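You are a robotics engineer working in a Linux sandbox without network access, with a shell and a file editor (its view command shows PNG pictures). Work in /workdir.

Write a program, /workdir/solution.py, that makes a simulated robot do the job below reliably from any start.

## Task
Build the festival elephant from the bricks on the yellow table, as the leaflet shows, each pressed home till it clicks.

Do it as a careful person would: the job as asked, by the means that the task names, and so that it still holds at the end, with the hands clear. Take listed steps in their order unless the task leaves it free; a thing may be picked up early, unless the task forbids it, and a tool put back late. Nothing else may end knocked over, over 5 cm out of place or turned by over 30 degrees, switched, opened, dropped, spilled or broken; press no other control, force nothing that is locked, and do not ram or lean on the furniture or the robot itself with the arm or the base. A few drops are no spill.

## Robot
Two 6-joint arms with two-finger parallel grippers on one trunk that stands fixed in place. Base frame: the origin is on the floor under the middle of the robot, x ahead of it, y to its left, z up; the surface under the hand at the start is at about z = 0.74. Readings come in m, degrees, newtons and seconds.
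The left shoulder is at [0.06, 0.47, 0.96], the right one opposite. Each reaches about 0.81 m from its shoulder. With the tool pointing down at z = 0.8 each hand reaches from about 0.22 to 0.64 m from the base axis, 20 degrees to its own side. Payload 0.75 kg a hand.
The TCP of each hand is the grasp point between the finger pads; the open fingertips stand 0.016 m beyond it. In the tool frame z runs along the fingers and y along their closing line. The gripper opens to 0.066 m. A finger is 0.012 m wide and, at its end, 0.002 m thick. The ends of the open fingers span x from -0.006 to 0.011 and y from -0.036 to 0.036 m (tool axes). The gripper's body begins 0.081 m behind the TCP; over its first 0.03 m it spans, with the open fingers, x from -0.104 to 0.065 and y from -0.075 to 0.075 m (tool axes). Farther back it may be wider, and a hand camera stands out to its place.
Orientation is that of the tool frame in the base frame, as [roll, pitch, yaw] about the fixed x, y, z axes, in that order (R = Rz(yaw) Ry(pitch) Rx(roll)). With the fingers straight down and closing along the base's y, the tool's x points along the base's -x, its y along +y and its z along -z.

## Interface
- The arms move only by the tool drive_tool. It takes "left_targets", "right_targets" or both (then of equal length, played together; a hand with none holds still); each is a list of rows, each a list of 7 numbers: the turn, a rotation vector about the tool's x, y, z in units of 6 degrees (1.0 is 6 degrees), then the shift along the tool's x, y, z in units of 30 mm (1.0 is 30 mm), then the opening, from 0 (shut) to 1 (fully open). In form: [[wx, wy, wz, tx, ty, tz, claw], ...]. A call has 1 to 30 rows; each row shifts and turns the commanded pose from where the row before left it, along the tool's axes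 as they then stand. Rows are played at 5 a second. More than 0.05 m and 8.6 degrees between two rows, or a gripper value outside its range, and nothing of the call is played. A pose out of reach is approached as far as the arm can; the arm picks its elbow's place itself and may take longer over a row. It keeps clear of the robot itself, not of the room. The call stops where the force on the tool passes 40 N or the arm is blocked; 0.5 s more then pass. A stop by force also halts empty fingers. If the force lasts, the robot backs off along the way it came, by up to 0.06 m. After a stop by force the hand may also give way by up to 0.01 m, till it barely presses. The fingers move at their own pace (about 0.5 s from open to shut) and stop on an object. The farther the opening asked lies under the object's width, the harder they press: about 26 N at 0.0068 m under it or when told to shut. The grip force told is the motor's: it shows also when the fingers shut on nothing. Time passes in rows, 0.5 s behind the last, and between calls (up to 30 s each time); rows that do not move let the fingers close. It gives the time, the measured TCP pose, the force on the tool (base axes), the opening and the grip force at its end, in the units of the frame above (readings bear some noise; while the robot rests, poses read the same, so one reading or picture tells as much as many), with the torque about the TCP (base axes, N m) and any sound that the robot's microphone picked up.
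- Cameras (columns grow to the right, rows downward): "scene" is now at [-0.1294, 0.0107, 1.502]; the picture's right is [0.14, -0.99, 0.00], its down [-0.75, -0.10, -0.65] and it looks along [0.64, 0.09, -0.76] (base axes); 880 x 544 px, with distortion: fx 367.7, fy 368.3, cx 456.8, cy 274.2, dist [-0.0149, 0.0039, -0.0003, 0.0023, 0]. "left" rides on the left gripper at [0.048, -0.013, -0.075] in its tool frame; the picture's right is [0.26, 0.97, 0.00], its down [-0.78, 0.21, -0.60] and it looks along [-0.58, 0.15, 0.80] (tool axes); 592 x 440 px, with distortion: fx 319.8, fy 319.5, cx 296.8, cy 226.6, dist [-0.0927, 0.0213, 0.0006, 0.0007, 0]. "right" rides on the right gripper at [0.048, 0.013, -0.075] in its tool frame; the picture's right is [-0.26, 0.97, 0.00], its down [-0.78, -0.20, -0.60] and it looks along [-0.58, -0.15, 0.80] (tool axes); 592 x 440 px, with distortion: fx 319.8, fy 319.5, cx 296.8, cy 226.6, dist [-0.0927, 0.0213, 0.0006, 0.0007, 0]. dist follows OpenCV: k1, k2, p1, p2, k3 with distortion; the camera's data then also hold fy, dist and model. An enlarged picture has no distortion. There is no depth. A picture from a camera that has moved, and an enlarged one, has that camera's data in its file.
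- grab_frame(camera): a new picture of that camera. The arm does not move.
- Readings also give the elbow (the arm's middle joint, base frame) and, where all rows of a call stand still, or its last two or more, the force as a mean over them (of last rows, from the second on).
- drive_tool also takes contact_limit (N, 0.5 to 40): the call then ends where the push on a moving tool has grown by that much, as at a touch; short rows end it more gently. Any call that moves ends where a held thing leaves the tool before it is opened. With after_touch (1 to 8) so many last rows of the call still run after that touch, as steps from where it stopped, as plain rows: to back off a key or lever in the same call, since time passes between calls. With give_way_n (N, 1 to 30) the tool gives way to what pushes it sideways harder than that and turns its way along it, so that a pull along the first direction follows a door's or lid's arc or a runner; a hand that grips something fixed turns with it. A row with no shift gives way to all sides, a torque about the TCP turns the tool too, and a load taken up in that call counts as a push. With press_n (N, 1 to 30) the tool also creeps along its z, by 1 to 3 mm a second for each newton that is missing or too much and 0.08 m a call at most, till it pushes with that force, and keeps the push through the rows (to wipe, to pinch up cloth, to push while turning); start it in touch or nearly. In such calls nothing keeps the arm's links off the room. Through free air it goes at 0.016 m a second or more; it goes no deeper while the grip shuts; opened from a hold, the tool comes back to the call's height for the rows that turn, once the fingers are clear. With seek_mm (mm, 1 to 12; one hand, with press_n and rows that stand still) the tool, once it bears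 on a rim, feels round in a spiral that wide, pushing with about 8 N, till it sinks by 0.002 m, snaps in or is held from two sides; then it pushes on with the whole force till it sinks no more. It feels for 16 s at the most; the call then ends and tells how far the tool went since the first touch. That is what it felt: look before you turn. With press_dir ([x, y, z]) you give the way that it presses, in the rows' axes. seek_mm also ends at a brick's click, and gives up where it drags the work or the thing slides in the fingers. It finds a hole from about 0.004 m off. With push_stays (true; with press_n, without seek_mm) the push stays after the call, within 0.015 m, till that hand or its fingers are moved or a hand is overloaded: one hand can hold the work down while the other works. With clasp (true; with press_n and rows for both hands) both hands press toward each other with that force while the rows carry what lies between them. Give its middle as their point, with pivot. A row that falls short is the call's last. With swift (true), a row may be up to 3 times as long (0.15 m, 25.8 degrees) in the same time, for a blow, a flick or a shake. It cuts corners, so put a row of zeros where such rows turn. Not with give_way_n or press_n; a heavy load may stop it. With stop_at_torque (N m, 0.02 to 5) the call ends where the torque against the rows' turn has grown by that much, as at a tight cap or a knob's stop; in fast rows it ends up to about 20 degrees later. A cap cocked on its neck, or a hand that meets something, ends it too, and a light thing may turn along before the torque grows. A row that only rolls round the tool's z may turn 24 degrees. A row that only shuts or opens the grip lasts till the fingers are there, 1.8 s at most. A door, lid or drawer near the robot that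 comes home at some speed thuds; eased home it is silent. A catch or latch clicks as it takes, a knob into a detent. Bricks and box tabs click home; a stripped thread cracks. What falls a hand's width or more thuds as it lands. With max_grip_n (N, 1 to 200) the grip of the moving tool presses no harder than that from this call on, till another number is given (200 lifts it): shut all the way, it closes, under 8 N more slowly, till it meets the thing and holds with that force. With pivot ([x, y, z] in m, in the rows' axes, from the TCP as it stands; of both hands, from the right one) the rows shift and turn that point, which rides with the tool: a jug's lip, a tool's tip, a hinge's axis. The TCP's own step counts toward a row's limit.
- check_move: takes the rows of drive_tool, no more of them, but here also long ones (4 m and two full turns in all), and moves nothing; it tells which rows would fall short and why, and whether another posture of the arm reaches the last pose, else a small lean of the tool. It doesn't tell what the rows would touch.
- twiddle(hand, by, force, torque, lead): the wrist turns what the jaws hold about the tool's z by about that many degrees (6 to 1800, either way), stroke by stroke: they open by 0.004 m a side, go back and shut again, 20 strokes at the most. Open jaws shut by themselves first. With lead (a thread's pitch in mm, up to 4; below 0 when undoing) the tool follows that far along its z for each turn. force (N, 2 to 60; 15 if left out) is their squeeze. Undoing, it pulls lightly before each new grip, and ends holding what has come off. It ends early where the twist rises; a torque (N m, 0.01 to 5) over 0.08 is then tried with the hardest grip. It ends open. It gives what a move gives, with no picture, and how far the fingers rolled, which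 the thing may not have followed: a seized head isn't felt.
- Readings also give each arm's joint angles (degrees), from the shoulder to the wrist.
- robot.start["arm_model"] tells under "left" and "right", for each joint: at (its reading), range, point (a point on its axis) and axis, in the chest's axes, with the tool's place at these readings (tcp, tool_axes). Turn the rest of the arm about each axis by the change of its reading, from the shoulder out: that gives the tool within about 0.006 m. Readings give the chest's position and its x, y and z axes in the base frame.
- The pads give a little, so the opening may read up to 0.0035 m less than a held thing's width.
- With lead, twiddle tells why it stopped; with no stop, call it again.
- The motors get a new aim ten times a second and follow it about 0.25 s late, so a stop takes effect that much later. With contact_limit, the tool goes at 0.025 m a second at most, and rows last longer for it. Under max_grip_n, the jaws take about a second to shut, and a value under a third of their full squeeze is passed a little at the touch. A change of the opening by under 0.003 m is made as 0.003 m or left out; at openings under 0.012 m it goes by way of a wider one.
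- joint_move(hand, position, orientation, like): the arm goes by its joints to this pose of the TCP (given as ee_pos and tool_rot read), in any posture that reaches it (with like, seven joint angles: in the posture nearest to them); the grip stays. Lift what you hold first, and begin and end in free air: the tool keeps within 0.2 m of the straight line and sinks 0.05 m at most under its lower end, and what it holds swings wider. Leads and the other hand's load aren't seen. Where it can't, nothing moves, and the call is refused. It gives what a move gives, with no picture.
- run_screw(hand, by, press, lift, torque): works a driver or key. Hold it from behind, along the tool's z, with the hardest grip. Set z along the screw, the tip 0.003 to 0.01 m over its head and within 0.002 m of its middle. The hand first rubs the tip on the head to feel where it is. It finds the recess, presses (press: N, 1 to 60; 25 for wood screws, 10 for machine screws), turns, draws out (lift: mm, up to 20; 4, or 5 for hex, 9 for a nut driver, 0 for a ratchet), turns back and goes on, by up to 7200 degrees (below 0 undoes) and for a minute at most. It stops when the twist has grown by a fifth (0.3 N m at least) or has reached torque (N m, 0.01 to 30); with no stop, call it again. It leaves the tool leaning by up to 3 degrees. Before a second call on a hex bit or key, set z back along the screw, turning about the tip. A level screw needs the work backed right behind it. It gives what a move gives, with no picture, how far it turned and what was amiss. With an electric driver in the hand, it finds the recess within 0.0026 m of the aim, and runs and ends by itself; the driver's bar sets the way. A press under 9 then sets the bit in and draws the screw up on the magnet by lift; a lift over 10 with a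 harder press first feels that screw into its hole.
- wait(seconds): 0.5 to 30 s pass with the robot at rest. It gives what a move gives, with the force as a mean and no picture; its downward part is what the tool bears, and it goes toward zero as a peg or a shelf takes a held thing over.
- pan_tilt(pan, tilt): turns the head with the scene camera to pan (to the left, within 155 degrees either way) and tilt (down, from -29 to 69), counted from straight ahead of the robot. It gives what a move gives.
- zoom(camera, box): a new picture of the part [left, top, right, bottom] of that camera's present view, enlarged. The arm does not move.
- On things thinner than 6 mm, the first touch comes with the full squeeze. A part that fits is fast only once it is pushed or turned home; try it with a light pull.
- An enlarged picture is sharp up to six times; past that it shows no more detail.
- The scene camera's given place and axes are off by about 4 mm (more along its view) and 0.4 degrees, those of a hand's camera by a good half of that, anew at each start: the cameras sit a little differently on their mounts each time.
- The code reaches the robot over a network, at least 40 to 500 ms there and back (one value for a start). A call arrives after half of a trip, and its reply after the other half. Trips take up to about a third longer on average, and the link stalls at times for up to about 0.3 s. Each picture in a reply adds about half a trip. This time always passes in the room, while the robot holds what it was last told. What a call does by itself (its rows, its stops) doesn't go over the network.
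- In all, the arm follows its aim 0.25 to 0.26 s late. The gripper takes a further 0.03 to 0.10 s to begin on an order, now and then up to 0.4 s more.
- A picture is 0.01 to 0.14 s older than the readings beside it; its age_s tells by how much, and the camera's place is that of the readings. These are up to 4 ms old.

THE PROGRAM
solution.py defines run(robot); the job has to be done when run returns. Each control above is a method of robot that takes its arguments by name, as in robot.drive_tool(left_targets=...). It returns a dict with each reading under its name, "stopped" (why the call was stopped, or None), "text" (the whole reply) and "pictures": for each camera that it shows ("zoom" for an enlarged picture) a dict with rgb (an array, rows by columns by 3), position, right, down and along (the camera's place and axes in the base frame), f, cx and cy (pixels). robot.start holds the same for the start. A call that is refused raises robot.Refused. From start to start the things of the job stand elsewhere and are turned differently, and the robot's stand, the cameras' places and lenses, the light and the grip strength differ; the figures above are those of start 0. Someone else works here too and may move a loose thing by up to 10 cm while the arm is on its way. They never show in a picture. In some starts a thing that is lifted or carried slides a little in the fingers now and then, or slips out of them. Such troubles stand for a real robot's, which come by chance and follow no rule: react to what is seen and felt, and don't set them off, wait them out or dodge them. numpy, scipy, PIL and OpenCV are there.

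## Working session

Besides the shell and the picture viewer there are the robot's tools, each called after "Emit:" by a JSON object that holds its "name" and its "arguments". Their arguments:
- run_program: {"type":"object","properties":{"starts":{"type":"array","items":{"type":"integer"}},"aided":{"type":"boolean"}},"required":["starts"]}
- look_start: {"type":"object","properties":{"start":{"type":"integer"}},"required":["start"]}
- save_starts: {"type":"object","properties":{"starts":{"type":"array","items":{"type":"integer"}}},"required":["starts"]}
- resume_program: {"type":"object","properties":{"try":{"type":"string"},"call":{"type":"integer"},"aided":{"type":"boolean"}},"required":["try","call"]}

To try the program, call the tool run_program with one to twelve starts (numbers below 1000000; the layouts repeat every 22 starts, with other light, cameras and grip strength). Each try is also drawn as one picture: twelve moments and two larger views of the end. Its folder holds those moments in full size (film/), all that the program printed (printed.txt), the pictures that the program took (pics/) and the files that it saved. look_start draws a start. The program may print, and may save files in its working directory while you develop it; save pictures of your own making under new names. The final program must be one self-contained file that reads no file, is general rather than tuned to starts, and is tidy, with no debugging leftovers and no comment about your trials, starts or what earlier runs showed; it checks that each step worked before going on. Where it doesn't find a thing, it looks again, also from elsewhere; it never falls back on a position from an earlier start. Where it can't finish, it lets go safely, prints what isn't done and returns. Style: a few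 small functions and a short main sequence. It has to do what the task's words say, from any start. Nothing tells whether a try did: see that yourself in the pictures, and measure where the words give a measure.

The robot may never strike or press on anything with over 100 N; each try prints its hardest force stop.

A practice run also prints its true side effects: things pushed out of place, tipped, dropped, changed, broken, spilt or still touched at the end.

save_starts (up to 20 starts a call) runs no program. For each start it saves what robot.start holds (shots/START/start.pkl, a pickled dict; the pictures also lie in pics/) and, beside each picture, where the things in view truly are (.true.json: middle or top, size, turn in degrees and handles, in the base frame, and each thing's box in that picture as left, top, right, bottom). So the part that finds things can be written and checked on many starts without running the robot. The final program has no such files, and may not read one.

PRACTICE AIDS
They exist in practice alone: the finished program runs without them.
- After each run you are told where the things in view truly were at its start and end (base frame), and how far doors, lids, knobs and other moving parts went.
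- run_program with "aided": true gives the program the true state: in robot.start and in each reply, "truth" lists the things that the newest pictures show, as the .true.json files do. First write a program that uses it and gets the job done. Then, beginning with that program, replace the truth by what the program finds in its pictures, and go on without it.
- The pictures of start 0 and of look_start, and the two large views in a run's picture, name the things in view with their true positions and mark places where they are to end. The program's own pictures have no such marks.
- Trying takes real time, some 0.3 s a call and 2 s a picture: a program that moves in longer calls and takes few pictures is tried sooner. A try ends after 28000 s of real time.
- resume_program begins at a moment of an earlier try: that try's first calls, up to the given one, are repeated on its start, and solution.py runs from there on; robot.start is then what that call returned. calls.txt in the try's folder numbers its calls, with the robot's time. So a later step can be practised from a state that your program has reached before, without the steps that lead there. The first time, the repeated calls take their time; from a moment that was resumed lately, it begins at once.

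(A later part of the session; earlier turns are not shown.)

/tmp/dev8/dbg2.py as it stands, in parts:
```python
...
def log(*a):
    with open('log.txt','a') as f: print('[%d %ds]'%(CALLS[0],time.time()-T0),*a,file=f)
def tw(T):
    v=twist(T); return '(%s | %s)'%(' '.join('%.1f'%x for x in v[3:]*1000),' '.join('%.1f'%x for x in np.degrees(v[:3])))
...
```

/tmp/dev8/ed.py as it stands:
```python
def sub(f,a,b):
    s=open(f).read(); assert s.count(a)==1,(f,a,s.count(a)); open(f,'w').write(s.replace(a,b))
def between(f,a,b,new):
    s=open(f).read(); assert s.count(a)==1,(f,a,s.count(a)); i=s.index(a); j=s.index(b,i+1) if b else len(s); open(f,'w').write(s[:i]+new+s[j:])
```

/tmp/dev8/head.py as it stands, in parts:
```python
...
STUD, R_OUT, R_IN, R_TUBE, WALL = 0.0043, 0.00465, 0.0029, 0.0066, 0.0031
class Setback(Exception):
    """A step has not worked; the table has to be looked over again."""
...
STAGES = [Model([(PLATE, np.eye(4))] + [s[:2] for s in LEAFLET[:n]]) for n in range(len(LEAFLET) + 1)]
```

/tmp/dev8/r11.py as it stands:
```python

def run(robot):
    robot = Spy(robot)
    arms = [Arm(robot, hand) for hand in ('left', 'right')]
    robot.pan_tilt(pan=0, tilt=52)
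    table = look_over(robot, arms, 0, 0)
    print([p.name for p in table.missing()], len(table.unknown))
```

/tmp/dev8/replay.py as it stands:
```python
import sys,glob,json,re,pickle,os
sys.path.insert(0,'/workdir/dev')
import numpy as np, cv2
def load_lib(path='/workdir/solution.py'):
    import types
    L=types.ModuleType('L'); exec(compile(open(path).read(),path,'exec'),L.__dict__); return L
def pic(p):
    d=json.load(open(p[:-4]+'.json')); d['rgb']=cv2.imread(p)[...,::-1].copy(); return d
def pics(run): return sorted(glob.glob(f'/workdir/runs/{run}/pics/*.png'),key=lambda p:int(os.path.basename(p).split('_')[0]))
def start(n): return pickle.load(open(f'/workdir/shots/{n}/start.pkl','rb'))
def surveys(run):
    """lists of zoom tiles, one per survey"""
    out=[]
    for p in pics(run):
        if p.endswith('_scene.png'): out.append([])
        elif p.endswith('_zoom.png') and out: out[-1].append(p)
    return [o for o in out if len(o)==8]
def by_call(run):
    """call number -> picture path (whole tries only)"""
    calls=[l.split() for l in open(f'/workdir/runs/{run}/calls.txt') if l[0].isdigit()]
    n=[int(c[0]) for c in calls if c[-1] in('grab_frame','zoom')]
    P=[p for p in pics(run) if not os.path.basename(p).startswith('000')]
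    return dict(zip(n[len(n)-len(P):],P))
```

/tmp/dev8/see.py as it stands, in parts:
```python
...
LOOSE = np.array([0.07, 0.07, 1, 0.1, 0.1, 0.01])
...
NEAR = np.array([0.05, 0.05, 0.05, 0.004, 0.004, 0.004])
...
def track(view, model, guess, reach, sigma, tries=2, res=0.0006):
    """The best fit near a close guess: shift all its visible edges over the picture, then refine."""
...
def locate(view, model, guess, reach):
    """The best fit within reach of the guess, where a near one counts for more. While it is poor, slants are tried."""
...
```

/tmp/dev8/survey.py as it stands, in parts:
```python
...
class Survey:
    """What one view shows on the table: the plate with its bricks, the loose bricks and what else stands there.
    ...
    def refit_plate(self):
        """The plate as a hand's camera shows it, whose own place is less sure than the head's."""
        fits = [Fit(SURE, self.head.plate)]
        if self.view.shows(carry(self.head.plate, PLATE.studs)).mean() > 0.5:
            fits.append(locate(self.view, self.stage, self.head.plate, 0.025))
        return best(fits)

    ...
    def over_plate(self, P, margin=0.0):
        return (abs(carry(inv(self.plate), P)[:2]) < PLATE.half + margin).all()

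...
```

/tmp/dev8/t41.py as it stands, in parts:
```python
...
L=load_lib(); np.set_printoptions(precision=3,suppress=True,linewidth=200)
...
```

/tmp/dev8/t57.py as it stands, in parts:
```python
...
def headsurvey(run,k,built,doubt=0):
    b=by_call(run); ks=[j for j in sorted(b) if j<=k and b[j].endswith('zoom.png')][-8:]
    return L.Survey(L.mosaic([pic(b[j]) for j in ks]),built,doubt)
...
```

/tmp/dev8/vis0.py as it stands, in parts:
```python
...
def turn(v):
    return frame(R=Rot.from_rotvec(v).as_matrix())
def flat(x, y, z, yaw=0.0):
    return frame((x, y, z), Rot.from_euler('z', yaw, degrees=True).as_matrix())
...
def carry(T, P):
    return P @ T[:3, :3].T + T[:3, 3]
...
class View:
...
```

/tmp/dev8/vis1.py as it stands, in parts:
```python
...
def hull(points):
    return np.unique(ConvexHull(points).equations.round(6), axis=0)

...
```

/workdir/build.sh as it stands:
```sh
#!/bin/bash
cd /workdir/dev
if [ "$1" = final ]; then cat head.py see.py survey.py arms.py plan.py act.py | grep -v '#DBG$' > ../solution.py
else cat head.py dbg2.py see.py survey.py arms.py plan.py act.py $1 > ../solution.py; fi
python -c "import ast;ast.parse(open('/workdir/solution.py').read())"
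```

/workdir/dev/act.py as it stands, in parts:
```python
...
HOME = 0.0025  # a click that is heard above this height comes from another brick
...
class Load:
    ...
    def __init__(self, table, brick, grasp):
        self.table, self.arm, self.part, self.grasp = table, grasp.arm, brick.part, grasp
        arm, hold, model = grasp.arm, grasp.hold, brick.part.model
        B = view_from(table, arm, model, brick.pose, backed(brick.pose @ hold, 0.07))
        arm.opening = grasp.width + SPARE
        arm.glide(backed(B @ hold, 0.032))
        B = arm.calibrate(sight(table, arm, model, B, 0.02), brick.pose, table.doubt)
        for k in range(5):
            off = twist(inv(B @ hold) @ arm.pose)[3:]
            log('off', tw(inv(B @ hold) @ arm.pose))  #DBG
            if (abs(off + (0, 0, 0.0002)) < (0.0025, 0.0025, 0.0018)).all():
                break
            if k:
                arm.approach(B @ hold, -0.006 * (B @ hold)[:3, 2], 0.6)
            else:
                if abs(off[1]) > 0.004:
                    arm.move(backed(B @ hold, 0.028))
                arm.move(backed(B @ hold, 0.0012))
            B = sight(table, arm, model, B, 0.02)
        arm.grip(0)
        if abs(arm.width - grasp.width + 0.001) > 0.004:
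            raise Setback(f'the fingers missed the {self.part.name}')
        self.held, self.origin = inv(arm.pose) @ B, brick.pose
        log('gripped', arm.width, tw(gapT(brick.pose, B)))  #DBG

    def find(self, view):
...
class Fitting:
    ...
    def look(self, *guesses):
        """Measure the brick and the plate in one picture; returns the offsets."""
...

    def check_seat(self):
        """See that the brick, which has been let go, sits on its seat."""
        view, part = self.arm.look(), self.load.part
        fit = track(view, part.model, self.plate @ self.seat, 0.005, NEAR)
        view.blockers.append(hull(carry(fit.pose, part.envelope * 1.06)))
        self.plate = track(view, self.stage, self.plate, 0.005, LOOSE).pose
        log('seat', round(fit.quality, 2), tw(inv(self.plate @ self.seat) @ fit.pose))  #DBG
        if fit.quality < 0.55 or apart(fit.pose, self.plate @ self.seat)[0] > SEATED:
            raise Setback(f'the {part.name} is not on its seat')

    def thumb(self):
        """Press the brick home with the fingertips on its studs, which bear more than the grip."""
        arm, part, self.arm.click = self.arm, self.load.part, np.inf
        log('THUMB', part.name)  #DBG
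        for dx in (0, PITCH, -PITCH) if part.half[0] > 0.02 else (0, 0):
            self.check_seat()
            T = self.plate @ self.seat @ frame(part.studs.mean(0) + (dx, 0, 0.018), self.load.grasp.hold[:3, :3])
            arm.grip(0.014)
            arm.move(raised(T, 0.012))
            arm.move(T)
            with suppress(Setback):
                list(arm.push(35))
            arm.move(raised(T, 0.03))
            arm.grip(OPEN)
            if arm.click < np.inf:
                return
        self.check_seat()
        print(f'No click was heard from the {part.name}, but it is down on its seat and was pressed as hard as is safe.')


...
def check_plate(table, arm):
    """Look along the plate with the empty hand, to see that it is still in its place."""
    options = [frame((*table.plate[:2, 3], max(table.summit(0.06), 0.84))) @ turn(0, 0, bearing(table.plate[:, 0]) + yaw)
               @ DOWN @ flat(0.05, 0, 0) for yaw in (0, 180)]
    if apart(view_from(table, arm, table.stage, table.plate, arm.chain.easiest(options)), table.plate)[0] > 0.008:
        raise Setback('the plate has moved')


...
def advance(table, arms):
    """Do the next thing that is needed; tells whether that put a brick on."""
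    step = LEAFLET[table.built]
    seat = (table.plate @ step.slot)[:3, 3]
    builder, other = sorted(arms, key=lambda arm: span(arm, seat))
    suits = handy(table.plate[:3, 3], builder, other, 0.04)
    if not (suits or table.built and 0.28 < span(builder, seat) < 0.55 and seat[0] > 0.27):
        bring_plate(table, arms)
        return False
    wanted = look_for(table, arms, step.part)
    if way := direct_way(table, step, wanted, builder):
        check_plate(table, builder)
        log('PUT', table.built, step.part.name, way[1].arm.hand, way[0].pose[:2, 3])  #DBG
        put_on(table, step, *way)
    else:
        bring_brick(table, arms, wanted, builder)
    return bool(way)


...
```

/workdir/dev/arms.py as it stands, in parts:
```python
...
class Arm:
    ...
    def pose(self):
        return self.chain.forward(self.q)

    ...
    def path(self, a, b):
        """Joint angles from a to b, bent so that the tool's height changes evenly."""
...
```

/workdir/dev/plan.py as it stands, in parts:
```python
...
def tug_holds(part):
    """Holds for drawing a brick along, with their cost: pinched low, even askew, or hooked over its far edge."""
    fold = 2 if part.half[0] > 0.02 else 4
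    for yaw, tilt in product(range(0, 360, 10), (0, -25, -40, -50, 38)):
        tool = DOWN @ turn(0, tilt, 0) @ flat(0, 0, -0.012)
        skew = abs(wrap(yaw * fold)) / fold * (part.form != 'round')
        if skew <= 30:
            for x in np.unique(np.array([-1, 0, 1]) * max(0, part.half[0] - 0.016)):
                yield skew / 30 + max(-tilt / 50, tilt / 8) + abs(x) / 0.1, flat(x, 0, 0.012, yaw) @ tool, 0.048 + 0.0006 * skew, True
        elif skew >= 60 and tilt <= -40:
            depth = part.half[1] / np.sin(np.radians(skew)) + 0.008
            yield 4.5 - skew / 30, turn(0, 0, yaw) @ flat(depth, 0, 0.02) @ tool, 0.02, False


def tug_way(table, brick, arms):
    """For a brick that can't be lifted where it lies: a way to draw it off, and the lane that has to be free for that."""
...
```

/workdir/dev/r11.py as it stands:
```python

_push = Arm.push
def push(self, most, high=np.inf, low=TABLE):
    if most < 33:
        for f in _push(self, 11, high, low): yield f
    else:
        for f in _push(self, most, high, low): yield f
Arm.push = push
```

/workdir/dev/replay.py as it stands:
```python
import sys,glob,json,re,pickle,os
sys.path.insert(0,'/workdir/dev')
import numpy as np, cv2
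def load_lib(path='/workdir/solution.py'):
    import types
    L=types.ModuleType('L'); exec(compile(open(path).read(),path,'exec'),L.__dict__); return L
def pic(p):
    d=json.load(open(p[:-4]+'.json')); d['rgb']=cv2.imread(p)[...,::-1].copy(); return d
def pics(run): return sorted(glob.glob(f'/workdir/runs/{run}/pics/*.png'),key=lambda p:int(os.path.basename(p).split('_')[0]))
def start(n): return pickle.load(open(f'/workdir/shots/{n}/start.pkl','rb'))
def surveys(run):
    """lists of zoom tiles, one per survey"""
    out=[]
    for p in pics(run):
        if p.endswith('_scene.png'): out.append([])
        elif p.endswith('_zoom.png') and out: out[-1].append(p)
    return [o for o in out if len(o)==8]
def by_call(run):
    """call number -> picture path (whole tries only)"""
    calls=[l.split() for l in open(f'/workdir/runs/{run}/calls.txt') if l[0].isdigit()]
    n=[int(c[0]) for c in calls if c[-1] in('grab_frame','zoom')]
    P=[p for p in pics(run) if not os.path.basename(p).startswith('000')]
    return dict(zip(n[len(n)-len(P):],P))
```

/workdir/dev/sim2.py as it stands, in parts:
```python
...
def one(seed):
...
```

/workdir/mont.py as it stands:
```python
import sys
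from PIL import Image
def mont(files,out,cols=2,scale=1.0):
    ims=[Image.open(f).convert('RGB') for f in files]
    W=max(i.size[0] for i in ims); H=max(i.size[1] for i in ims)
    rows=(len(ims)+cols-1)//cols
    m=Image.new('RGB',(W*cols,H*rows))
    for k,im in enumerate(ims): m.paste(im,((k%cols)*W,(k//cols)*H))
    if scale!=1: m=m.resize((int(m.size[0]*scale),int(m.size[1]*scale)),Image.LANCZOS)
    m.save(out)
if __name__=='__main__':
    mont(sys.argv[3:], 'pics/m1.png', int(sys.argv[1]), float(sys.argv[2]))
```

```bash
cd /workdir/dev && python - <<'E'
from ed import *
f='plan.py'
sub(f,"pinched low, even askew, or hooked over its far edge.","pinched low, even askew, or hooked behind its side or end.")
sub(f,"""            yield 4.5 - skew / 30, turn(0, 0, yaw) @ flat(depth, 0, 0.02) @ tool, 0.02, False
""","""            yield 4.5 - skew / 30, turn(0, 0, yaw) @ flat(depth, 0, 0.02) @ tool, 0.02, False
        if fold == 2 and skew == 0 and tilt <= 0:
            yield 7, turn(0, 0, yaw) @ flat(part.half[0] + 0.012, 0, 0.02) @ tool, 0.012, False
""")
E
cd .. && ./build.sh && cd dev && cat > t73.py <<'E'
from sim2 import *
sys.argv.append('-v')
for s in (10002,20010,20017,20043,20060,20075): one(s)
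E
python t73.py | sed 's/array//g' | cut -c1-220
```

```text
10002 OK 6 ('tumbled grey 2x4', ([ 0., -0., -1.]), ([0.48 , 0.267]), 99, 'rel', ([0.105, 0.005])) HOOK-40 rl89* rl80*  3s
20010 FAIL 7 ('tumbled pink 2x4', ([ 0., -1.,  0.]), ([0.431, 0.209]), -94, 'rel', ([-0.012,  0.042])) HOOK0 rr0 ! ! ! ! no way is found to take t 10s
20017 OK 5 ('tumbled red 2x4', ([ 0., -0., -1.]), ([ 0.419, -0.336]), -42, 'rel', ([0.033, 0.042])) HOOK-40 rr89* rr84*  3s
20043 OK 6 ('grey 2x4', ([0., 0., 1.]), ([0.458, 0.273]), 160, 'rel', ([ 0.003, -0.043])) HOOK0  0s
20060 FAIL 6 ('grey 2x4', ([0., 0., 1.]), ([ 0.323, -0.231]), -70, 'rel', ([0.024, 0.04 ])) HOOK0 ! ! ! ! no way is found to take t 6s
20075 OK 5 ('red 2x4', ([0., 0., 1.]), ([0.365, 0.232]), 28, 'rel', ([-0.026,  0.041])) HOOK-25 HOOK-25  1s
```

```bash
cd /workdir/dev && (OMP_NUM_THREADS=1 timeout 570 python sim.py $(seq 0 19) > /tmp/a.txt 2>&1 & OMP_NUM_THREADS=1 timeout 570 python sim2.py 0 200 > /tmp/b.txt 2>&1; wait; cat /tmp/a.txt /tmp/b.txt | sed 's/array//g' | cut -c1-200)
```

```text
0 OK 21 7s PLATE18
1 OK 16 2s 
2 OK 22 4s 
3 OK 23 8s PLATE22 HOOK-40 TUG0 TUG-40
4 OK 17 2s TUG-40
5 OK 21 5s PLATE21
6 OK 22 6s PLATE15 TUG-40
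7 OK 22 10s PLATE22 TUG-40 TUG-25 TUG-25
8 OK 20 11s PLATE17 TUG-40
9 OK 19 7s PLATE22
10 OK 25 13s PLATE13 TUG-40 TUG-40 TUG-40
11 OK 21 10s PLATE15 HOOK-40
12 OK 17 8s PLATE9 HOOK-40 TUG-40
13 OK 22 13s PLATE12 TUG-40
14 OK 21 14s PLATE8 TUG-40 TUG-40 TUG-25
15 OK 20 6s PLATE9 TUG-40
16 OK 23 9s PLATE14 HOOK-40
17 OK 18 7s 
18 OK 23 12s PLATE17 TUG-50 TUG-40 TUG-40
19 OK 23 13s PLATE20 TUG0 TUG-40
ok 200 of 200
```

```bash
cd /workdir && ./build.sh r11.py
```

```text
(no output)
```

Emit:
{"name": "run_program", "arguments": {"starts": [23,70,39]}}

```text
start 23: the program ran to its end; ended at 755 s after 697 calls; force stops 0; side effects: none; picture: runs/052_start23/film.png
truly, at the start (base frame, m): green base plate middle [0.501, -0.264, 0.745], turned -92.0 degrees; grey two-by-two brick middle [0.385, -0.093, 0.752], turned -126.0 degrees; grey two-by-two brick middle [0.394, -0.175, 0.752], turned -75.0 degrees; grey two-by-six brick middle [0.406, 0.195, 0.752], turned -104.0 degrees; grey two-by-two sloped brick middle [0.553, -0.109, 0.752], turned -134.0 degrees; grey one-by-two brick middle [0.475, -0.098, 0.752], turned -79.0 degrees; red two-by-four brick middle [0.638, -0.218, 0.752], turned -23.0 degrees; grey two-by-four brick middle [0.329, -0.171, 0.752], turned 98.0 degrees; pink two-by-four brick middle [0.627, -0.545, 0.752], turned -51.0 degrees; grey two-by-two sloped brick middle [0.419, 0.009, 0.752], turned -98.0 degrees; blue two-by-two brick middle [0.476, 0.056, 0.752], turned 91.0 degrees; orange round brick middle [0.563, -0.408, 0.752], turned 70.0 degrees
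truly, at the end (base frame, m): green base plate middle [0.468, -0.296, 0.745], turned -92.0 degrees; grey two-by-two brick middle [0.469, -0.28, 0.758], turned -92.0 degrees; grey two-by-two brick middle [0.466, -0.344, 0.758], turned -2.0 degrees; grey two-by-six brick middle [0.467, -0.312, 0.777], turned -92.0 degrees; grey two-by-two sloped brick middle [0.47, -0.248, 0.816], turned 88.0 degrees; grey one-by-two brick middle [0.47, -0.24, 0.777], turned -3.0 degrees; red two-by-four brick middle [0.467, -0.328, 0.797], turned 88.0 degrees; grey two-by-four brick middle [0.469, -0.264, 0.797], turned 88.0 degrees; pink two-by-four brick middle [0.469, -0.28, 0.816], turned -2.0 degrees; grey two-by-two sloped brick middle [0.471, -0.232, 0.758], turned 87.0 degrees; blue two-by-two brick middle [0.467, -0.328, 0.816], turned 177.0 degrees; orange round brick middle [0.467, -0.328, 0.835], turned 178.0 degrees
Looking again: a thing seems to have moved
The elephant is built.

start 70: the program ran to its end; ended at 1147 s after 881 calls; force stops 0; side effects: none; picture: runs/052_start70/film.png
truly, at the start (base frame, m): green base plate middle [0.39, 0.274, 0.745], turned -79.0 degrees; grey two-by-two brick middle [0.592, 0.406, 0.752], turned -24.0 degrees; grey two-by-two brick middle [0.643, -0.058, 0.752], turned -68.0 degrees; grey two-by-six brick middle [0.609, 0.106, 0.752], turned 8.0 degrees; grey two-by-two sloped brick middle [0.513, 0.185, 0.752], turned 12.0 degrees; grey one-by-two brick middle [0.319, 0.417, 0.752], turned 169.0 degrees; red two-by-four brick middle [0.513, -0.08, 0.752], turned -154.0 degrees; grey two-by-four brick middle [0.427, 0.012, 0.752], turned -82.0 degrees; pink two-by-four brick middle [0.487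, 0.125, 0.752], turned 9.0 degrees; grey two-by-two sloped brick middle [0.553, 0.326, 0.752], turned 110.0 degrees; blue two-by-two brick middle [0.542, 0.254, 0.752], turned -47.0 degrees; orange round brick middle [0.212, -0.001, 0.752], turned -170.0 degrees
truly, at the end (base frame, m): green base plate middle [0.393, 0.264, 0.745], turned -80.0 degrees; grey two-by-two brick middle [0.401, 0.217, 0.758], turned -80.0 degrees; grey two-by-two brick middle [0.39, 0.28, 0.758], turned 10.0 degrees; grey two-by-six brick middle [0.396, 0.249, 0.777], turned -80.0 degrees; grey two-by-two sloped brick middle [0.384, 0.312, 0.816], turned 100.0 degrees; grey one-by-two brick middle [0.383, 0.319, 0.777], turned 10.0 degrees; red two-by-four brick middle [0.398, 0.233, 0.796], turned -80.0 degrees; grey two-by-four brick middle [0.387, 0.296, 0.797], turned -80.0 degrees; pink two-by-four brick middle [0.39, 0.28, 0.816], turned 10.0 degrees; grey two-by-two sloped brick middle [0.381, 0.327, 0.758], turned 100.0 degrees; blue two-by-two brick middle [0.398, 0.233, 0.816], turned -80.0 degrees; orange round brick middle [0.398, 0.233, 0.835], turned 100.0 degrees
Looking again: the grey 2x2 cannot be made out in the fingers
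Looking again: the grey 2x4 is not on its seat
Looking again: the grey 2x4 is not on its seat
Looking again: the grey slope is not on its seat
The elephant is built.

start 39: the program ran to its end; ended at 1821 s after 1001 calls; force stops 0; side effects: none; picture: runs/052_start39/film.png
truly, at the start (base frame, m): green base plate middle [0.329, 0.199, 0.745], turned 11.0 degrees; grey two-by-two brick middle [0.442, -0.008, 0.752], turned 77.0 degrees; grey two-by-two brick middle [0.392, -0.18, 0.752], turned -5.0 degrees; grey two-by-six brick middle [0.519, 0.066, 0.752], turned 4.0 degrees; grey two-by-two sloped brick middle [0.47, 0.338, 0.752], turned 12.0 degrees; grey one-by-two brick middle [0.45, 0.122, 0.752], turned 162.0 degrees; red two-by-four brick middle [0.592, -0.318, 0.752], turned 70.0 degrees; grey two-by-four brick middle [0.561, -0.17, 0.752], turned -34.0 degrees; pink two-by-four brick middle [0.345, -0.064, 0.752], turned 158.0 degrees; grey two-by-two sloped brick middle [0.387, 0.414, 0.752], turned -135.0 degrees; blue two-by-two brick middle [0.565, 0.266, 0.752], turned 97.0 degrees; orange round brick middle [0.539, 0.001, 0.752], turned -154.0 degrees
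truly, at the end (base frame, m): green base plate middle [0.325, 0.193, 0.745], turned 13.0 degrees; grey two-by-two brick middle [0.278, 0.182, 0.758], turned -167.0 degrees; grey two-by-six brick middle [0.31, 0.189, 0.777], turned 13.0 degrees; red two-by-four brick middle [0.294, 0.186, 0.797], turned -167.0 degrees; pink two-by-four brick middle [0.341, 0.196, 0.816], turned -77.0 degrees; grey two-by-two sloped brick middle [0.372, 0.203, 0.816], turned 13.0 degrees; blue two-by-two brick middle [0.294, 0.186, 0.816], turned 103.0 degrees; orange round brick middle [0.294, 0.186, 0.835], turned 13.0 degrees
Looking again: the grey 2x2 is not where it was seen
Looking again: the grey 2x6 is not on its seat
Looking again: the grey 2x6 is not on its seat
Looking again: the grey 2x6 is not to be seen
Looking again: the grey 2x6 is not to be seen
Looking again: the grey 1x2 is not on its seat
Looking again: the red 2x4 is not on its seat
The elephant is built.
```

```bash
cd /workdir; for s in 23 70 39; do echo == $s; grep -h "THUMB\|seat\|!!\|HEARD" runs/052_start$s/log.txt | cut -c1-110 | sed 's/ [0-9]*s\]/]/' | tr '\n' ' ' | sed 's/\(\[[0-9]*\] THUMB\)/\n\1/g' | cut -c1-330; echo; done
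```

```text
== 23
[14] !! a thing seems to have moved  [73] HEARD click [108] HEARD click 
[173] THUMB grey 2x6 [174] seat 0.93 (-0.2 0.4 3.5 | 0.7 -0.1 0.1) [181] HEARD click 
[256] THUMB grey slope [257] seat 0.82 (0.0 0.1 3.1 | 0.1 -0.2 -0.1) [270] seat 0.68 (-1.3 -0.0 1.6 | -0.1 -2.8 0.1) [280] HEARD click [319] HEARD click 
[389] THUMB red 2x4 [390] seat 0.91 (-0.3 0.4 3.2 | 0.1 -0.1 0.1) [399] HEARD click 
[437] THUMB grey 2x4 [438] seat 0.83 (-0.2 0.0 3.1 | -0.2 0.0 0.0) [444] HEARD click [484] HEARD click 
[556] THUMB grey slope [557] seat 0.78 (-0.3 -0.3 1.2 | 0.3 1.7 -0.3) [561] HEARD click 
[632] THUMB blue 2x2 [633] seat 0.9 (-0.2 0.5 3.2 | 0.2 -0.6 0.5) [641] HEARD click [681] HEARD click 

== 70
[35] HEARD click [96] !! the grey 2x2 cannot be made out in the fingers  
[133] THUMB grey 2x2 [134] seat 0.89 (0.1 0.0 3.1 | -0.2 -0.2 0.0) [143] HEARD click 
[219] THUMB grey 2x6 [220] seat 0.9 (-0.4 0.1 3.4 | -0.1 0.0 0.0) [228] HEARD click 
[269] THUMB grey slope [270] seat 0.81 (-0.2 -0.1 3.0 | -0.2 0.5 0.0) [276] HEARD click [314] HEARD click 
[402] THUMB red 2x4 [403] seat 0.88 (0.1 0.1 2.9 | -0.4 -0.0 -0.1) [412] HEARD click 
[483] THUMB grey 2x4 [484] seat 0.88 (-0.2 -1.1 4.4 | 0.4 0.3 -0.4) [484] !! the grey 2x4 is not on its seat  
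[534] THUMB grey 2x4 [535] seat 0.88 (0.2 1.0 4.5 | -0.7 -0.3 -0.4) [535] !! the grey 2x4 is not on its seat  
[579] THUMB grey 2x4 [580] seat 0.88 (-0.1 -0.0 2.8 | -0.3 0.6 0.0) [588] HEARD click [639] HEARD click 
[691] THUMB grey slope [692] seat 0.75 (-0.2 -1.2 4.3 | 1.0 0.2 -0.5) [692] !! the grey slope is not on its seat  
[727] THUMB grey slope [728] seat 0.73 (-0.2 -0.0 1.5 | -0.3 1.6 0.1) [733] HEARD click [776] HEARD click [865] HEARD click 

== 39
[14] !! the grey 2x2 is not where it was seen  [56] HEARD click 
[133] THUMB grey 2x2 [134] seat 0.89 (-0.3 0.2 2.6 | 0.0 0.5 -0.1) [143] HEARD click 
[215] THUMB grey 2x6 [216] seat 0.93 (0.2 -0.1 3.7 | -0.2 0.4 0.1) [216] !! the grey 2x6 is not on its seat  
[254] THUMB grey 2x6 [255] seat 0.93 (-0.3 0.1 3.8 | -0.1 -0.3 0.1) [255] !! the grey 2x6 is not on its seat  [306] !! the grey 2x6 is not to be seen  [352] !! the grey 2x6 is not to be seen  
[415] THUMB grey 2x6 [416] seat 0.93 (-0.3 0.2 3.6 | -0.1 -0.2 0.1) [424] HEARD click [460] HEARD click 
[500] THUMB grey 1x2 [501] seat 0.7 (2.7 0.5 3.3 | 0.9 1.6 -1.2) [501] !! the grey 1x2 is not on its seat  
[537] THUMB grey 1x2 [538] seat 0.69 (3.2 0.0 1.3 | -0.2 0.9 0.1) [544] HEARD click 
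[609] THUMB red 2x4 [610] seat 0.89 (0.0 -0.0 3.9 | 1.0 0.3 0.1) [610] !! the red 2x4 is not on its seat  
[681] THUMB red 2x4 [682] seat 0.88 (0.0 -0.1 3.1 | -0.8 -0.6 0.1) [690] HEARD click 
[764] THUMB grey 2x4 [765] seat 0.84 (0.6 0.4 1.7 | 0.4 -0.5 0.1) [771] HEARD click [832] HEARD click [872] HEARD click [909] HEARD click [985] HEARD click 
```

```bash
cd /workdir && awk -F'[][ ]' '$2>=78 && $2<=116' runs/052_start70/log.txt | cut -c1-210; echo; awk -F'[][ ]' '$2>=216 && $2<=380' runs/052_start39/log.txt | grep -v "press\|  q \|off (" | cut -c1-210; echo;  awk -F'[][ ]' '$2>=484 && $2<=545' runs/052_start39/log.txt | grep -v "off (" | cut -c1-170
```

```text
[78 119s] sight grey 2x2 0.82 (3.0 -0.1 1.1 | -0.6 -0.2 -0.6)
[78 119s] off (9.6 -6.2 -26.3 | -0.8 0.7 -0.0)
[81 122s] sight grey 2x2 0.83 (-0.2 0.3 0.4 | -0.1 0.1 0.1)
[81 122s] off (4.1 -7.0 4.0 | -0.2 0.1 0.2)
[84 124s] sight grey 2x2 0.83 (0.0 0.0 0.0 | 0.0 0.0 0.0)
[84 124s] off (4.9 -7.2 4.3 | 0.1 0.3 0.2)
[87 127s] sight grey 2x2 0.83 (-0.1 0.2 -0.2 | 0.1 0.1 0.1)
[87 127s] off (2.8 -6.4 4.4 | 0.0 0.2 -0.1)
[90 130s] sight grey 2x2 0.83 (-0.2 -0.2 0.2 | 0.1 -0.0 0.0)
[90 130s] off (2.8 -6.4 4.3 | 0.1 0.2 0.2)
[93 133s] sight grey 2x2 0.83 (-0.1 0.1 -0.2 | 0.0 -0.0 -0.0)
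[94 134s] gripped 0.0308 (0.7 0.1 1.2 | -0.0 0.1 0.1)
[96 142s] !! the grey 2x2 cannot be made out in the fingers 
[110 160s] SURVEY 1 plate q 0.92 [0.387 0.281] 9 [] unknown []
[112 165s] sight green plate 0.88 (5.6 1.6 0.2 | 0.1 -0.2 -0.2)
[112 165s] PUT 1 grey 2x2 left [0.351 0.01 ]
[114 168s] sight grey 2x2 0.82 (10.4 -0.6 1.0 | -0.0 -0.2 0.0)
[116 170s] sight grey 2x2 0.83 (0.1 0.3 0.0 | -0.2 0.2 -0.2)
[116 170s] off (-0.8 -0.3 -30.8 | -0.1 0.2 -0.2)

[216 322s] seat 0.93 (0.2 -0.1 3.7 | -0.2 0.4 0.1)
[216 322s] !! the grey 2x6 is not on its seat 
[230 437s] SURVEY 2 plate q 0.71 [0.335 0.185] 8 [] unknown [array([0.389, 0.196]), array([0.325, 0.184])]
[232 473s] SWEEP left [0.354 0.159] []
[236 491s]    stray grey 2x6 0.82 (-15.3 -0.2 27.3 | -3.1 -3.5 0.2)
[236 492s]    stray grey 2x6 0.84 (-16.7 1.8 31.1 | 1.1 -0.2 0.1)
[236 492s]    stray grey 2x6 0.57 (-33.3 2.0 32.1 | 2.1 -2.1 179.8)
[236 492s]    stray grey 2x6 0.65 (-33.9 0.6 30.4 | 4.6 3.3 179.4)
[236 493s]    stray grey 2x6 0.84 (-16.7 1.9 31.2 | 1.2 -0.2 0.0)
[236 494s]    stray grey 2x6 0.62 (-14.4 -6.3 27.1 | -17.5 -5.7 -0.0)
[236 494s]    stray grey 2x6 0.83 (-15.5 -0.1 27.7 | 4.8 -4.5 -179.7)
[236 494s]    stray grey 2x6 0.83 (-14.6 -0.3 26.8 | 8.3 -4.7 -179.3)
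[236 495s]    stray grey 2x6 0.62 (-14.5 -6.6 27.3 | -18.2 -5.6 0.0)
[236 495s]    stray grey 2x6 0.85 (-16.6 1.8 30.9 | 1.2 -0.5 0.1)
[236 495s]    stray grey 2x6 0.62 (-14.4 -6.3 27.0 | -17.6 -5.7 -0.0)
[236 495s]    stray grey 2x6 0.82 (-15.7 -0.0 28.1 | -2.9 -2.5 0.1)
[236 496s]    stray grey 2x6 0.83 (-14.6 -0.3 26.6 | -3.0 -5.2 0.5)
[236 496s]    stray grey 2x6 0.62 (-14.4 -6.7 27.3 | -18.5 -5.7 0.0)
[236 498s] SWEEP left [0.387 0.193] [('grey 2x6', array([0.319, 0.184, 0.771]))]
[239 514s] sight green plate 0.6 (-0.4 0.1 0.3 | -0.1 -0.1 0.1)
[239 514s] PUT 2 grey 2x6 left [0.319 0.184]
[241 518s] sight grey 2x6 0.94 (0.3 -2.6 -0.9 | -3.0 -0.3 -0.0)
[241 518s]   bias [ 0.4  0.1 -0.1 -1.4  1.2 -0.5] [  7.2 -13.2  -0.6]
[243 521s] sight grey 2x6 0.92 (-0.0 1.0 -0.3 | 1.7 0.2 0.1)
[245 523s] sight grey 2x6 0.91 (-0.1 0.0 -0.1 | -0.1 0.1 0.0)
[246 525s] gripped 0.0306 (0.1 -1.1 -1.0 | -1.4 0.1 0.1)
[247 526s] first (0.9 -3.1 0.8 | 0.4 0.2 0.5)
[248 529s] lowered
[254 536s] THUMB grey 2x6
[255 537s] seat 0.93 (-0.3 0.1 3.8 | -0.1 -0.3 0.1)
[255 537s] !! the grey 2x6 is not on its seat 
[269 652s] SURVEY 2 plate q 0.71 [0.338 0.181] 8 [] unknown [array([0.392, 0.192]), array([0.327, 0.18 ])]
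[271 691s] SWEEP left [0.36  0.137] []
[275 750s] SWEEP left [0.386 0.232] []
[278 798s] SWEEP left [0.315 0.21 ] []
[281 831s] SWEEP left [0.227 0.097] []
[284 843s] SWEEP right [ 0.23  -0.031] []
[287 849s] SWEEP left [0.206 0.344] []
[290 854s] SWEEP right [ 0.207 -0.338] []
[293 884s] SWEEP left [0.4   0.157] []
[296 931s] SWEEP left [0.281 0.022] []
[299 958s] SWEEP right [ 0.299 -0.014] []
[302 965s] SWEEP left [0.291 0.288] []
[305 969s] SWEEP right [ 0.273 -0.275] []
[306 971s] !! the grey 2x6 is not to be seen 
[315 1044s] SURVEY 2 plate q 0.71 [0.337 0.181] 8 [] unknown [array([0.392, 0.192]), array([0.327, 0.18 ])]
[317 1071s] SWEEP left [0.357 0.172] []
[321 1099s] SWEEP left [0.396 0.229] []
[324 1132s] SWEEP left [0.327 0.199] []
[327 1153s] SWEEP left [0.216 0.025] []
[330 1161s] SWEEP right [ 0.204 -0.068] []
[333 1166s] SWEEP left [0.219 0.363] []
[336 1171s] SWEEP right [ 0.237 -0.36 ] []
[339 1189s] SWEEP left [0.38  0.181] []
[342 1209s] SWEEP left [ 0.28  -0.007] []
[345 1217s] SWEEP right [ 0.273 -0.003] []
[348 1220s] SWEEP left [0.28  0.273] []
[351 1223s] SWEEP right [ 0.283 -0.274] []
[352 1224s] !! the grey 2x6 is not to be seen 
[361 1303s] SURVEY 2 plate q 0.71 [0.338 0.181] 8 [] unknown [array([0.392, 0.192]), array([0.327, 0.18 ])]
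[363 1339s] SWEEP left [0.379 0.16 ] []
[367 1374s] SWEEP left [0.379 0.229] []
[370 1410s] SWEEP left [0.326 0.205] []
[373 1440s] SWEEP left [0.226 0.093] []
[376 1452s] SWEEP right [ 0.233 -0.069] []
[379 1457s] SWEEP left [0.24  0.352] []

[485 1677s] sight grey 1x2 0.78 (0.4 -0.0 0.6 | 0.0 -0.1 -0.1)
[486 1678s] gripped 0.0306 (0.6 1.0 0.4 | 0.5 0.1 -0.3)
[488 1685s] first (-1.1 -0.3 0.7 | -0.4 0.2 0.1)
[488 1685s]   q 0.69 0.84 (-3.4 0.9 48.0 | -0.3 0.2 0.3) H (-1.4 1.4 -0.5 | -0.0 -0.5 0.1) F [ 2.4 -2.3 -1. ]
[490 1688s]   q 0.69 0.84 (0.4 0.1 16.8 | -0.2 0.1 -0.0) H (-1.3 1.4 -0.3 | -0.1 -0.2 0.2) F [ 0.  -0.6  1.1]
[493 1691s]   q 0.72 0.84 (0.1 0.0 7.1 | -0.0 0.3 -0.1) H (-1.3 1.5 -0.2 | 0.1 0.0 0.2) F [-0.5  0.4  0.2]
[494 1692s] lowered
[495 1694s] press 7 [-0.1  1.2 14.9] 5.6
[500 1699s] THUMB grey 1x2
[501 1700s] seat 0.7 (2.7 0.5 3.3 | 0.9 1.6 -1.2)
[501 1700s] !! the grey 1x2 is not on its seat 
[515 1713s] SURVEY 4 plate q 0.83 [0.338 0.179] 6 [] unknown []
[517 1720s]    stray grey 1x2 0.72 (51.5 1.8 25.9 | 4.6 5.1 1.2)
[517 1720s]    stray grey 1x2 0.68 (50.9 -2.1 28.4 | 7.7 8.3 177.8)
[517 1720s]    stray grey 1x2 0.68 (50.9 -2.2 28.3 | 7.7 8.4 177.8)
[517 1722s]    stray grey 1x2 0.56 (45.1 0.6 31.7 | 2.0 18.3 0.8)
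[517 1722s]    stray grey 1x2 0.81 (55.9 -0.1 31.1 | 0.1 -10.1 -0.0)
[517 1722s]    stray grey 1x2 0.72 (51.6 1.9 25.7 | 4.9 5.1 1.2)
[517 1723s]    stray grey 1x2 0.55 (45.2 0.4 31.7 | 1.5 18.0 0.5)
[517 1723s]    stray grey 1x2 0.81 (55.9 -0.1 30.6 | -15.0 0.1 179.3)
[517 1723s]    stray grey 1x2 0.54 (55.0 9.3 34.0 | 25.7 -9.9 5.2)
[517 1723s]    stray grey 1x2 0.54 (54.6 -12.3 35.0 | -14.2 49.4 165.2)
[517 1723s]    stray grey 1x2 0.61 (40.0 -0.7 35.2 | 46.7 3.1 172.5)
[517 1723s] SWEEP left [0.356 0.153] [('grey 1x2', array([0.392, 0.19 , 0.771]))]
[521 1731s] sight green plate 0.8 (-0.6 0.3 -0.0 | -0.2 -0.0 0.1)
[521 1731s] PUT 4 grey 1x2 left [0.392 0.19 ]
[523 1733s] sight grey 1x2 0.81 (-1.1 0.1 -0.5 | 0.1 -0.3 0.3)
[523 1733s]   bias [ 0.3 -0.1  0.3 -1.5  1.1 -0.5] [  7.1 -15.5  -0.5]
[525 1735s] sight grey 1x2 0.81 (0.4 -0.0 -0.3 | -0.8 0.1 -0.2)
[527 1737s] sight grey 1x2 0.82 (-0.1 0.2 0.3 | 0.3 0.3 -0.0)
[528 1739s] gripped 0.0306 (-0.7 0.3 -0.4 | -0.4 0.1 0.1)
[529 1741s] first (-0.6 0.2 0.8 | -0.3 0.1 -0.1)
[529 1741s]   q 0.72 0.84 (0.1 0.3 3.6 | -0.5 9.1 -0.5) H (0.7 1.4 -0.1 | -0.8 -0.6 -0.8) F [ 0.  -0.5  1. ]
[530 1744s] lowered
[531 1746s] press 7 [ 1.4 -0.1  7.9] 3.1
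[532 1747s] press 13 [ 0.2  0.2 14. ] 2.8
[537 1753s] THUMB grey 1x2
[538 1754s] seat 0.69 (3.2 0.0 1.3 | -0.2 0.9 0.1)
[542 1757s] press 7 [ 0.6 -0.4  8.6] 65.9
[543 1759s] press 13 [ 3.  -1.9 13.7] 65.5
[544 1760s] HEARD click
[544 1760s] press 19 [ 3.  -1.7 18.3] 64.4
```

```bash
cd /workdir && awk -F'[][ ]' '$2<=78' runs/052_start70/log.txt | grep "bias\|PUT\|RELAY\|TUG\|sight" | cut -c1-150 | tail -12; sed -n 76,100p runs/052_start70/calls.txt | tr '\n' ';'; python - <<'E'
import sys; sys.path.insert(0,'dev')
from replay import *
from mont import mont
b=by_call('052_start70'); c=by_call('052_start39')
print(start(4)['arm_model']['left']['range'])
mont([b[k] for k in (78,81,96)]+[c[k] for k in (271,275,278)],'pics/m1.png',3,0.9)
E
```

```text
[14 24s] sight green plate 0.89 (2.4 -8.9 2.6 | -1.7 -0.0 1.6)
[14 24s]   bias [ 0.4  0.1  0.1 -2.1  0.5  0.2] [0.4 1.6 0. ]
[14 24s] PUT 0 grey 2x2 left [0.595 0.418]
[16 27s] sight grey 2x2 0.83 (-6.4 -7.8 -0.8 | -0.1 0.1 0.3)
[18 29s] sight grey 2x2 0.8 (0.1 -0.4 0.2 | -0.1 0.1 -0.2)
[20 31s] sight grey 2x2 0.84 (-0.2 -0.3 0.2 | 0.0 -0.2 0.1)
[51 77s] TUG grey 2x2 [ 0.647 -0.05 ] right t-50 yaw -150 True [-0.004 -0.07 ]
[54 83s] sight grey 2x2 0.75 (-4.1 -4.6 -8.2 | -1.8 -0.7 3.2)
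[54 83s]   bias [-0.4 -0.6  0.1  1.6 -0.2  2.1] [-0.5  3.5 -0.1]
[73 110s] RELAY grey 2x2 [ 0.638 -0.114] roll 0 right t-37 [0.346 0.004]
[76 116s] sight grey 2x2 0.82 (-0.4 -2.3 -0.3 | 0.5 0.3 0.6)
[78 119s] sight grey 2x2 0.82 (3.0 -0.1 1.1 | -0.6 -0.2 -0.6)
76 94.2 s grab_frame;77 96.6 s drive_tool;78 96.9 s grab_frame;79 98.2 s joint_move;80 99.4 s joint_move;81 99.7 s grab_frame;82 101.1 s joint_move;83 102.1 s joint_move;84 102.4 s grab_frame;85 103.8 s joint_move;86 104.9 s joint_move;87 105.2 s grab_frame;88 106.6 s joint_move;89 107.7 s joint_move;90 107.9 s grab_frame;91 109.4 s joint_move;92 110.5 s joint_move;93 110.8 s grab_frame;94 112.5 s drive_tool;95 117.6 s drive_tool;96 117.9 s grab_frame;97 120.2 s drive_tool;98 121.6 s drive_tool;99 123.0 s drive_tool;100 124.6 s drive_tool;[[-175.0, 175.0], [-104.0, 70.0], [0.0, 0.0], [2.0, 178.0], [-175.0, 175.0], [-105.0, 126.0], [-175.0, 175.0]]
```

View /workdir/pics/m1.png

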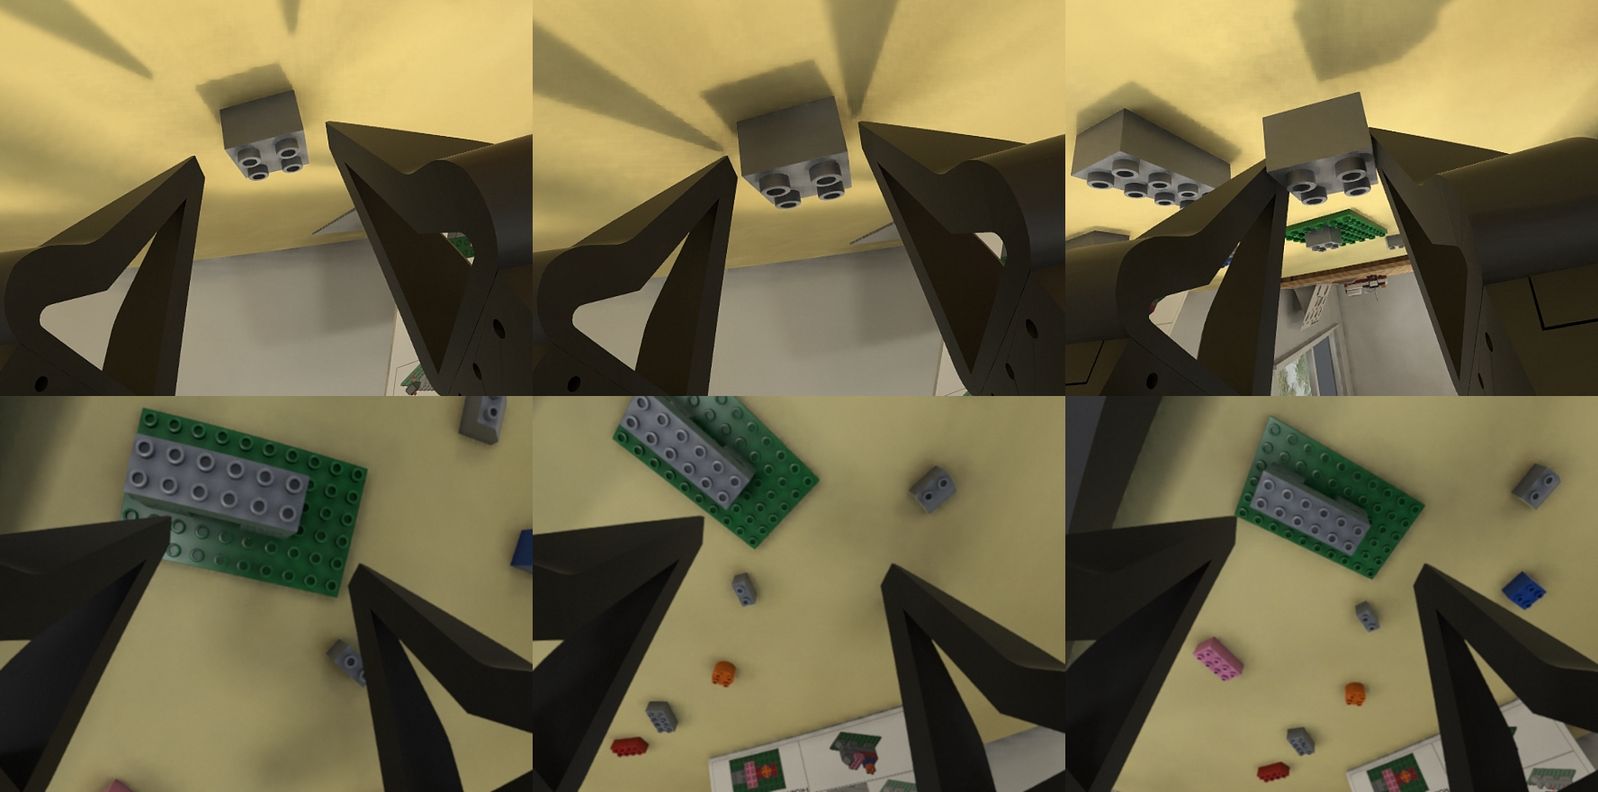

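```bash
cd /workdir/dev && python - <<'E'
from ed import *
f='act.py'
sub(f,"""        self.held, self.origin = inv(arm.pose) @ B, brick.pose
""","""        self.held, self.origin = inv(arm.pose) @ B, brick.pose
        self.held[1, 3] = np.clip(self.held[1, 3], -0.0015, 0.0015)  # the fingers centre it
""")
between(f,"    def check_seat(self):","    def thumb(self):",'''    def check_seat(self, height):
        """See that the brick, which has been let go, sits on its seat and at most this high."""
        view, part = self.arm.look(), self.load.part
        fit = track(view, part.model, self.plate @ self.seat, 0.005, 2 * NEAR)
        view.blockers.append(hull(carry(fit.pose, part.envelope * 1.06)))
        self.plate = track(view, self.stage, self.plate, 0.005, LOOSE).pose
        off = (inv(self.plate @ self.seat) @ fit.pose)[:3, 3]
        log('seat', round(fit.quality, 2), tw(inv(self.plate @ self.seat) @ fit.pose))  #DBG
        if fit.quality < 0.55 or norm(off[:2]) > 0.004 or off[2] > height:
            raise Setback(f'the {part.name} is not on its seat')

''')
sub(f,"            self.check_seat()\n","            self.check_seat(STUD)\n")
sub(f,"        self.check_seat()\n","        self.check_seat(HOME)\n")
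sub(f,"""        check_plate(table, builder)
""","""        if not table.over_plate(way[0].pose[:3, 3]):
            check_plate(table, builder)
""")
f='survey.py'
sub(f,'''        """The plate as a hand's camera shows it, whose own place is less sure than the head's."""''','''        """The plate as a hand's camera shows it, perhaps with the next brick resting on its seat."""''')
sub(f,"            fits.append(locate(self.view, self.stage, self.head.plate, 0.025))\n","            fits += [locate(self.view, stage, self.head.plate, 0.025) for stage in STAGES[self.built:][:2]]\n")
E
cd .. && ./build.sh && cd dev && cat > t74.py <<'E'
from t57 import *
run='052_start39'; S=start(17)
S=dict(S); 
H=headsurvey(run,269,2,1)
for k in (271,275,278,317,321,324):
    v=L.View(pic(by_call(run)[k])); t0=time.time()
    s=L.Survey(v,2,head=H); print(k,round(s.fit.quality,2),[(b.part.name,L.tw(L.inv(H.plate)@b.pose)) for b in s.bricks],round(time.time()-t0),flush=True)
E
timeout 570 python t74.py
```

```text
271 0.72 [('grey 2x6', '(-15.6 -0.4 28.4 | 1.4 1.3 -180.0)')] 12
275 0.74 [('grey 2x6', '(-15.0 0.4 29.3 | 2.2 -3.6 -179.6)')] 14
278 0.72 [('grey 2x6', '(-15.9 0.4 29.9 | 1.4 -4.1 -179.9)')] 13
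317 0.78 [('grey 2x6', '(-15.7 0.3 29.0 | -0.8 -1.1 0.2)')] 9
321 0.7 [('grey 2x6', '(-15.3 0.4 28.5 | 1.2 -4.8 -179.8)')] 12
324 0.72 [('grey 2x6', '(-16.0 -3.6 29.9 | 1.3 -18.4 -179.0)')] 11
```

```bash
cd /workdir; grep -h -B5 "!!.*left the tool" runs/051*/log.txt runs/039*/log.txt runs/036*/log.txt | grep -v "bias\|off (" | cut -c1-170
```

```text
[772 1349s] sight blue 2x2 0.88 (0.2 -0.0 0.3 | 0.0 0.0 -0.1)
[773 1350s] gripped 0.0307 (-1.2 -0.2 0.3 | 0.0 0.0 0.5)
[774 1352s] HEARD thud
[774 1352s] !! the left hand was stopped: stopped in row 7 (left hand): the held thing left the tool; the commanded pose is now the measured one 
--
[656 1047s] sight pink 2x4 0.82 (-0.0 -0.2 -0.4 | -0.7 0.4 -0.1)
[658 1050s] sight pink 2x4 0.8 (0.0 0.5 0.2 | 0.1 -0.3 0.1)
[659 1051s] gripped 0.0306 (-0.2 -0.2 -0.1 | -0.4 -0.0 -0.1)
[660 1057s] !! the right hand was stopped: stopped in row 5 (right hand): the held thing left the tool; the commanded pose is now the measured one 
--
[680 1095s] sight pink 2x4 0.83 (-0.8 -0.0 -0.4 | -0.1 0.1 0.0)
[682 1098s] sight pink 2x4 0.84 (0.2 -0.1 0.3 | -0.6 0.2 0.1)
[683 1099s] gripped 0.0307 (0.4 2.1 -0.1 | -0.3 0.2 0.0)
[684 1101s] !! the right hand was stopped: stopped in row 5 (right hand): the held thing left the tool; the commanded pose is now the measured one 
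--
[771 1239s] sight grey slope 0.72 (-0.5 -0.2 0.6 | -0.1 0.5 0.2)
[773 1243s] sight grey slope 0.71 (0.0 0.0 0.0 | 0.8 -1.3 -0.0)
[774 1245s] gripped 0.0306 (0.9 1.1 0.7 | 0.7 -0.7 0.4)
[775 1246s] !! the right hand was stopped: stopped in row 6 (right hand): the held thing left the tool; the commanded pose is now the measured one 
--
[78 173s] sight grey 2x2 0.8 (-1.1 0.3 0.5 | -0.7 0.1 -0.2)
[80 175s] sight grey 2x2 0.82 (-0.1 0.3 0.7 | 0.2 -0.1 0.1)
[81 176s] gripped 0.0305 (-0.8 0.3 1.0 | -0.2 -0.1 0.0)
[82 178s] !! the left hand was stopped: stopped in row 8 (left hand): the held thing left the tool; the commanded pose is now the measured one 
--
[679 997s] sight blue 2x2 0.85 (-0.1 0.1 0.3 | 0.2 0.0 0.1)
[680 998s] gripped 0.0308 (1.8 0.5 0.1 | 0.3 -0.2 0.2)
[681 1001s] HEARD thud
[681 1001s] !! the right hand was stopped: stopped in row 8 (right hand): the held thing left the tool; the commanded pose is now the measured one 
--
[785 873s] sight orange round 0.81 (0.1 -0.4 -0.2 | -0.3 0.2 -0.0)
[788 875s] sight orange round 0.79 (-0.2 0.4 -0.7 | 0.1 -0.0 0.2)
[789 876s] gripped 0.0301 (-0.3 1.7 -1.0 | -0.0 -0.4 0.2)
[790 878s] !! the left hand was stopped: stopped in row 8 (left hand): the held thing left the tool; the commanded pose is now the measured one 
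```

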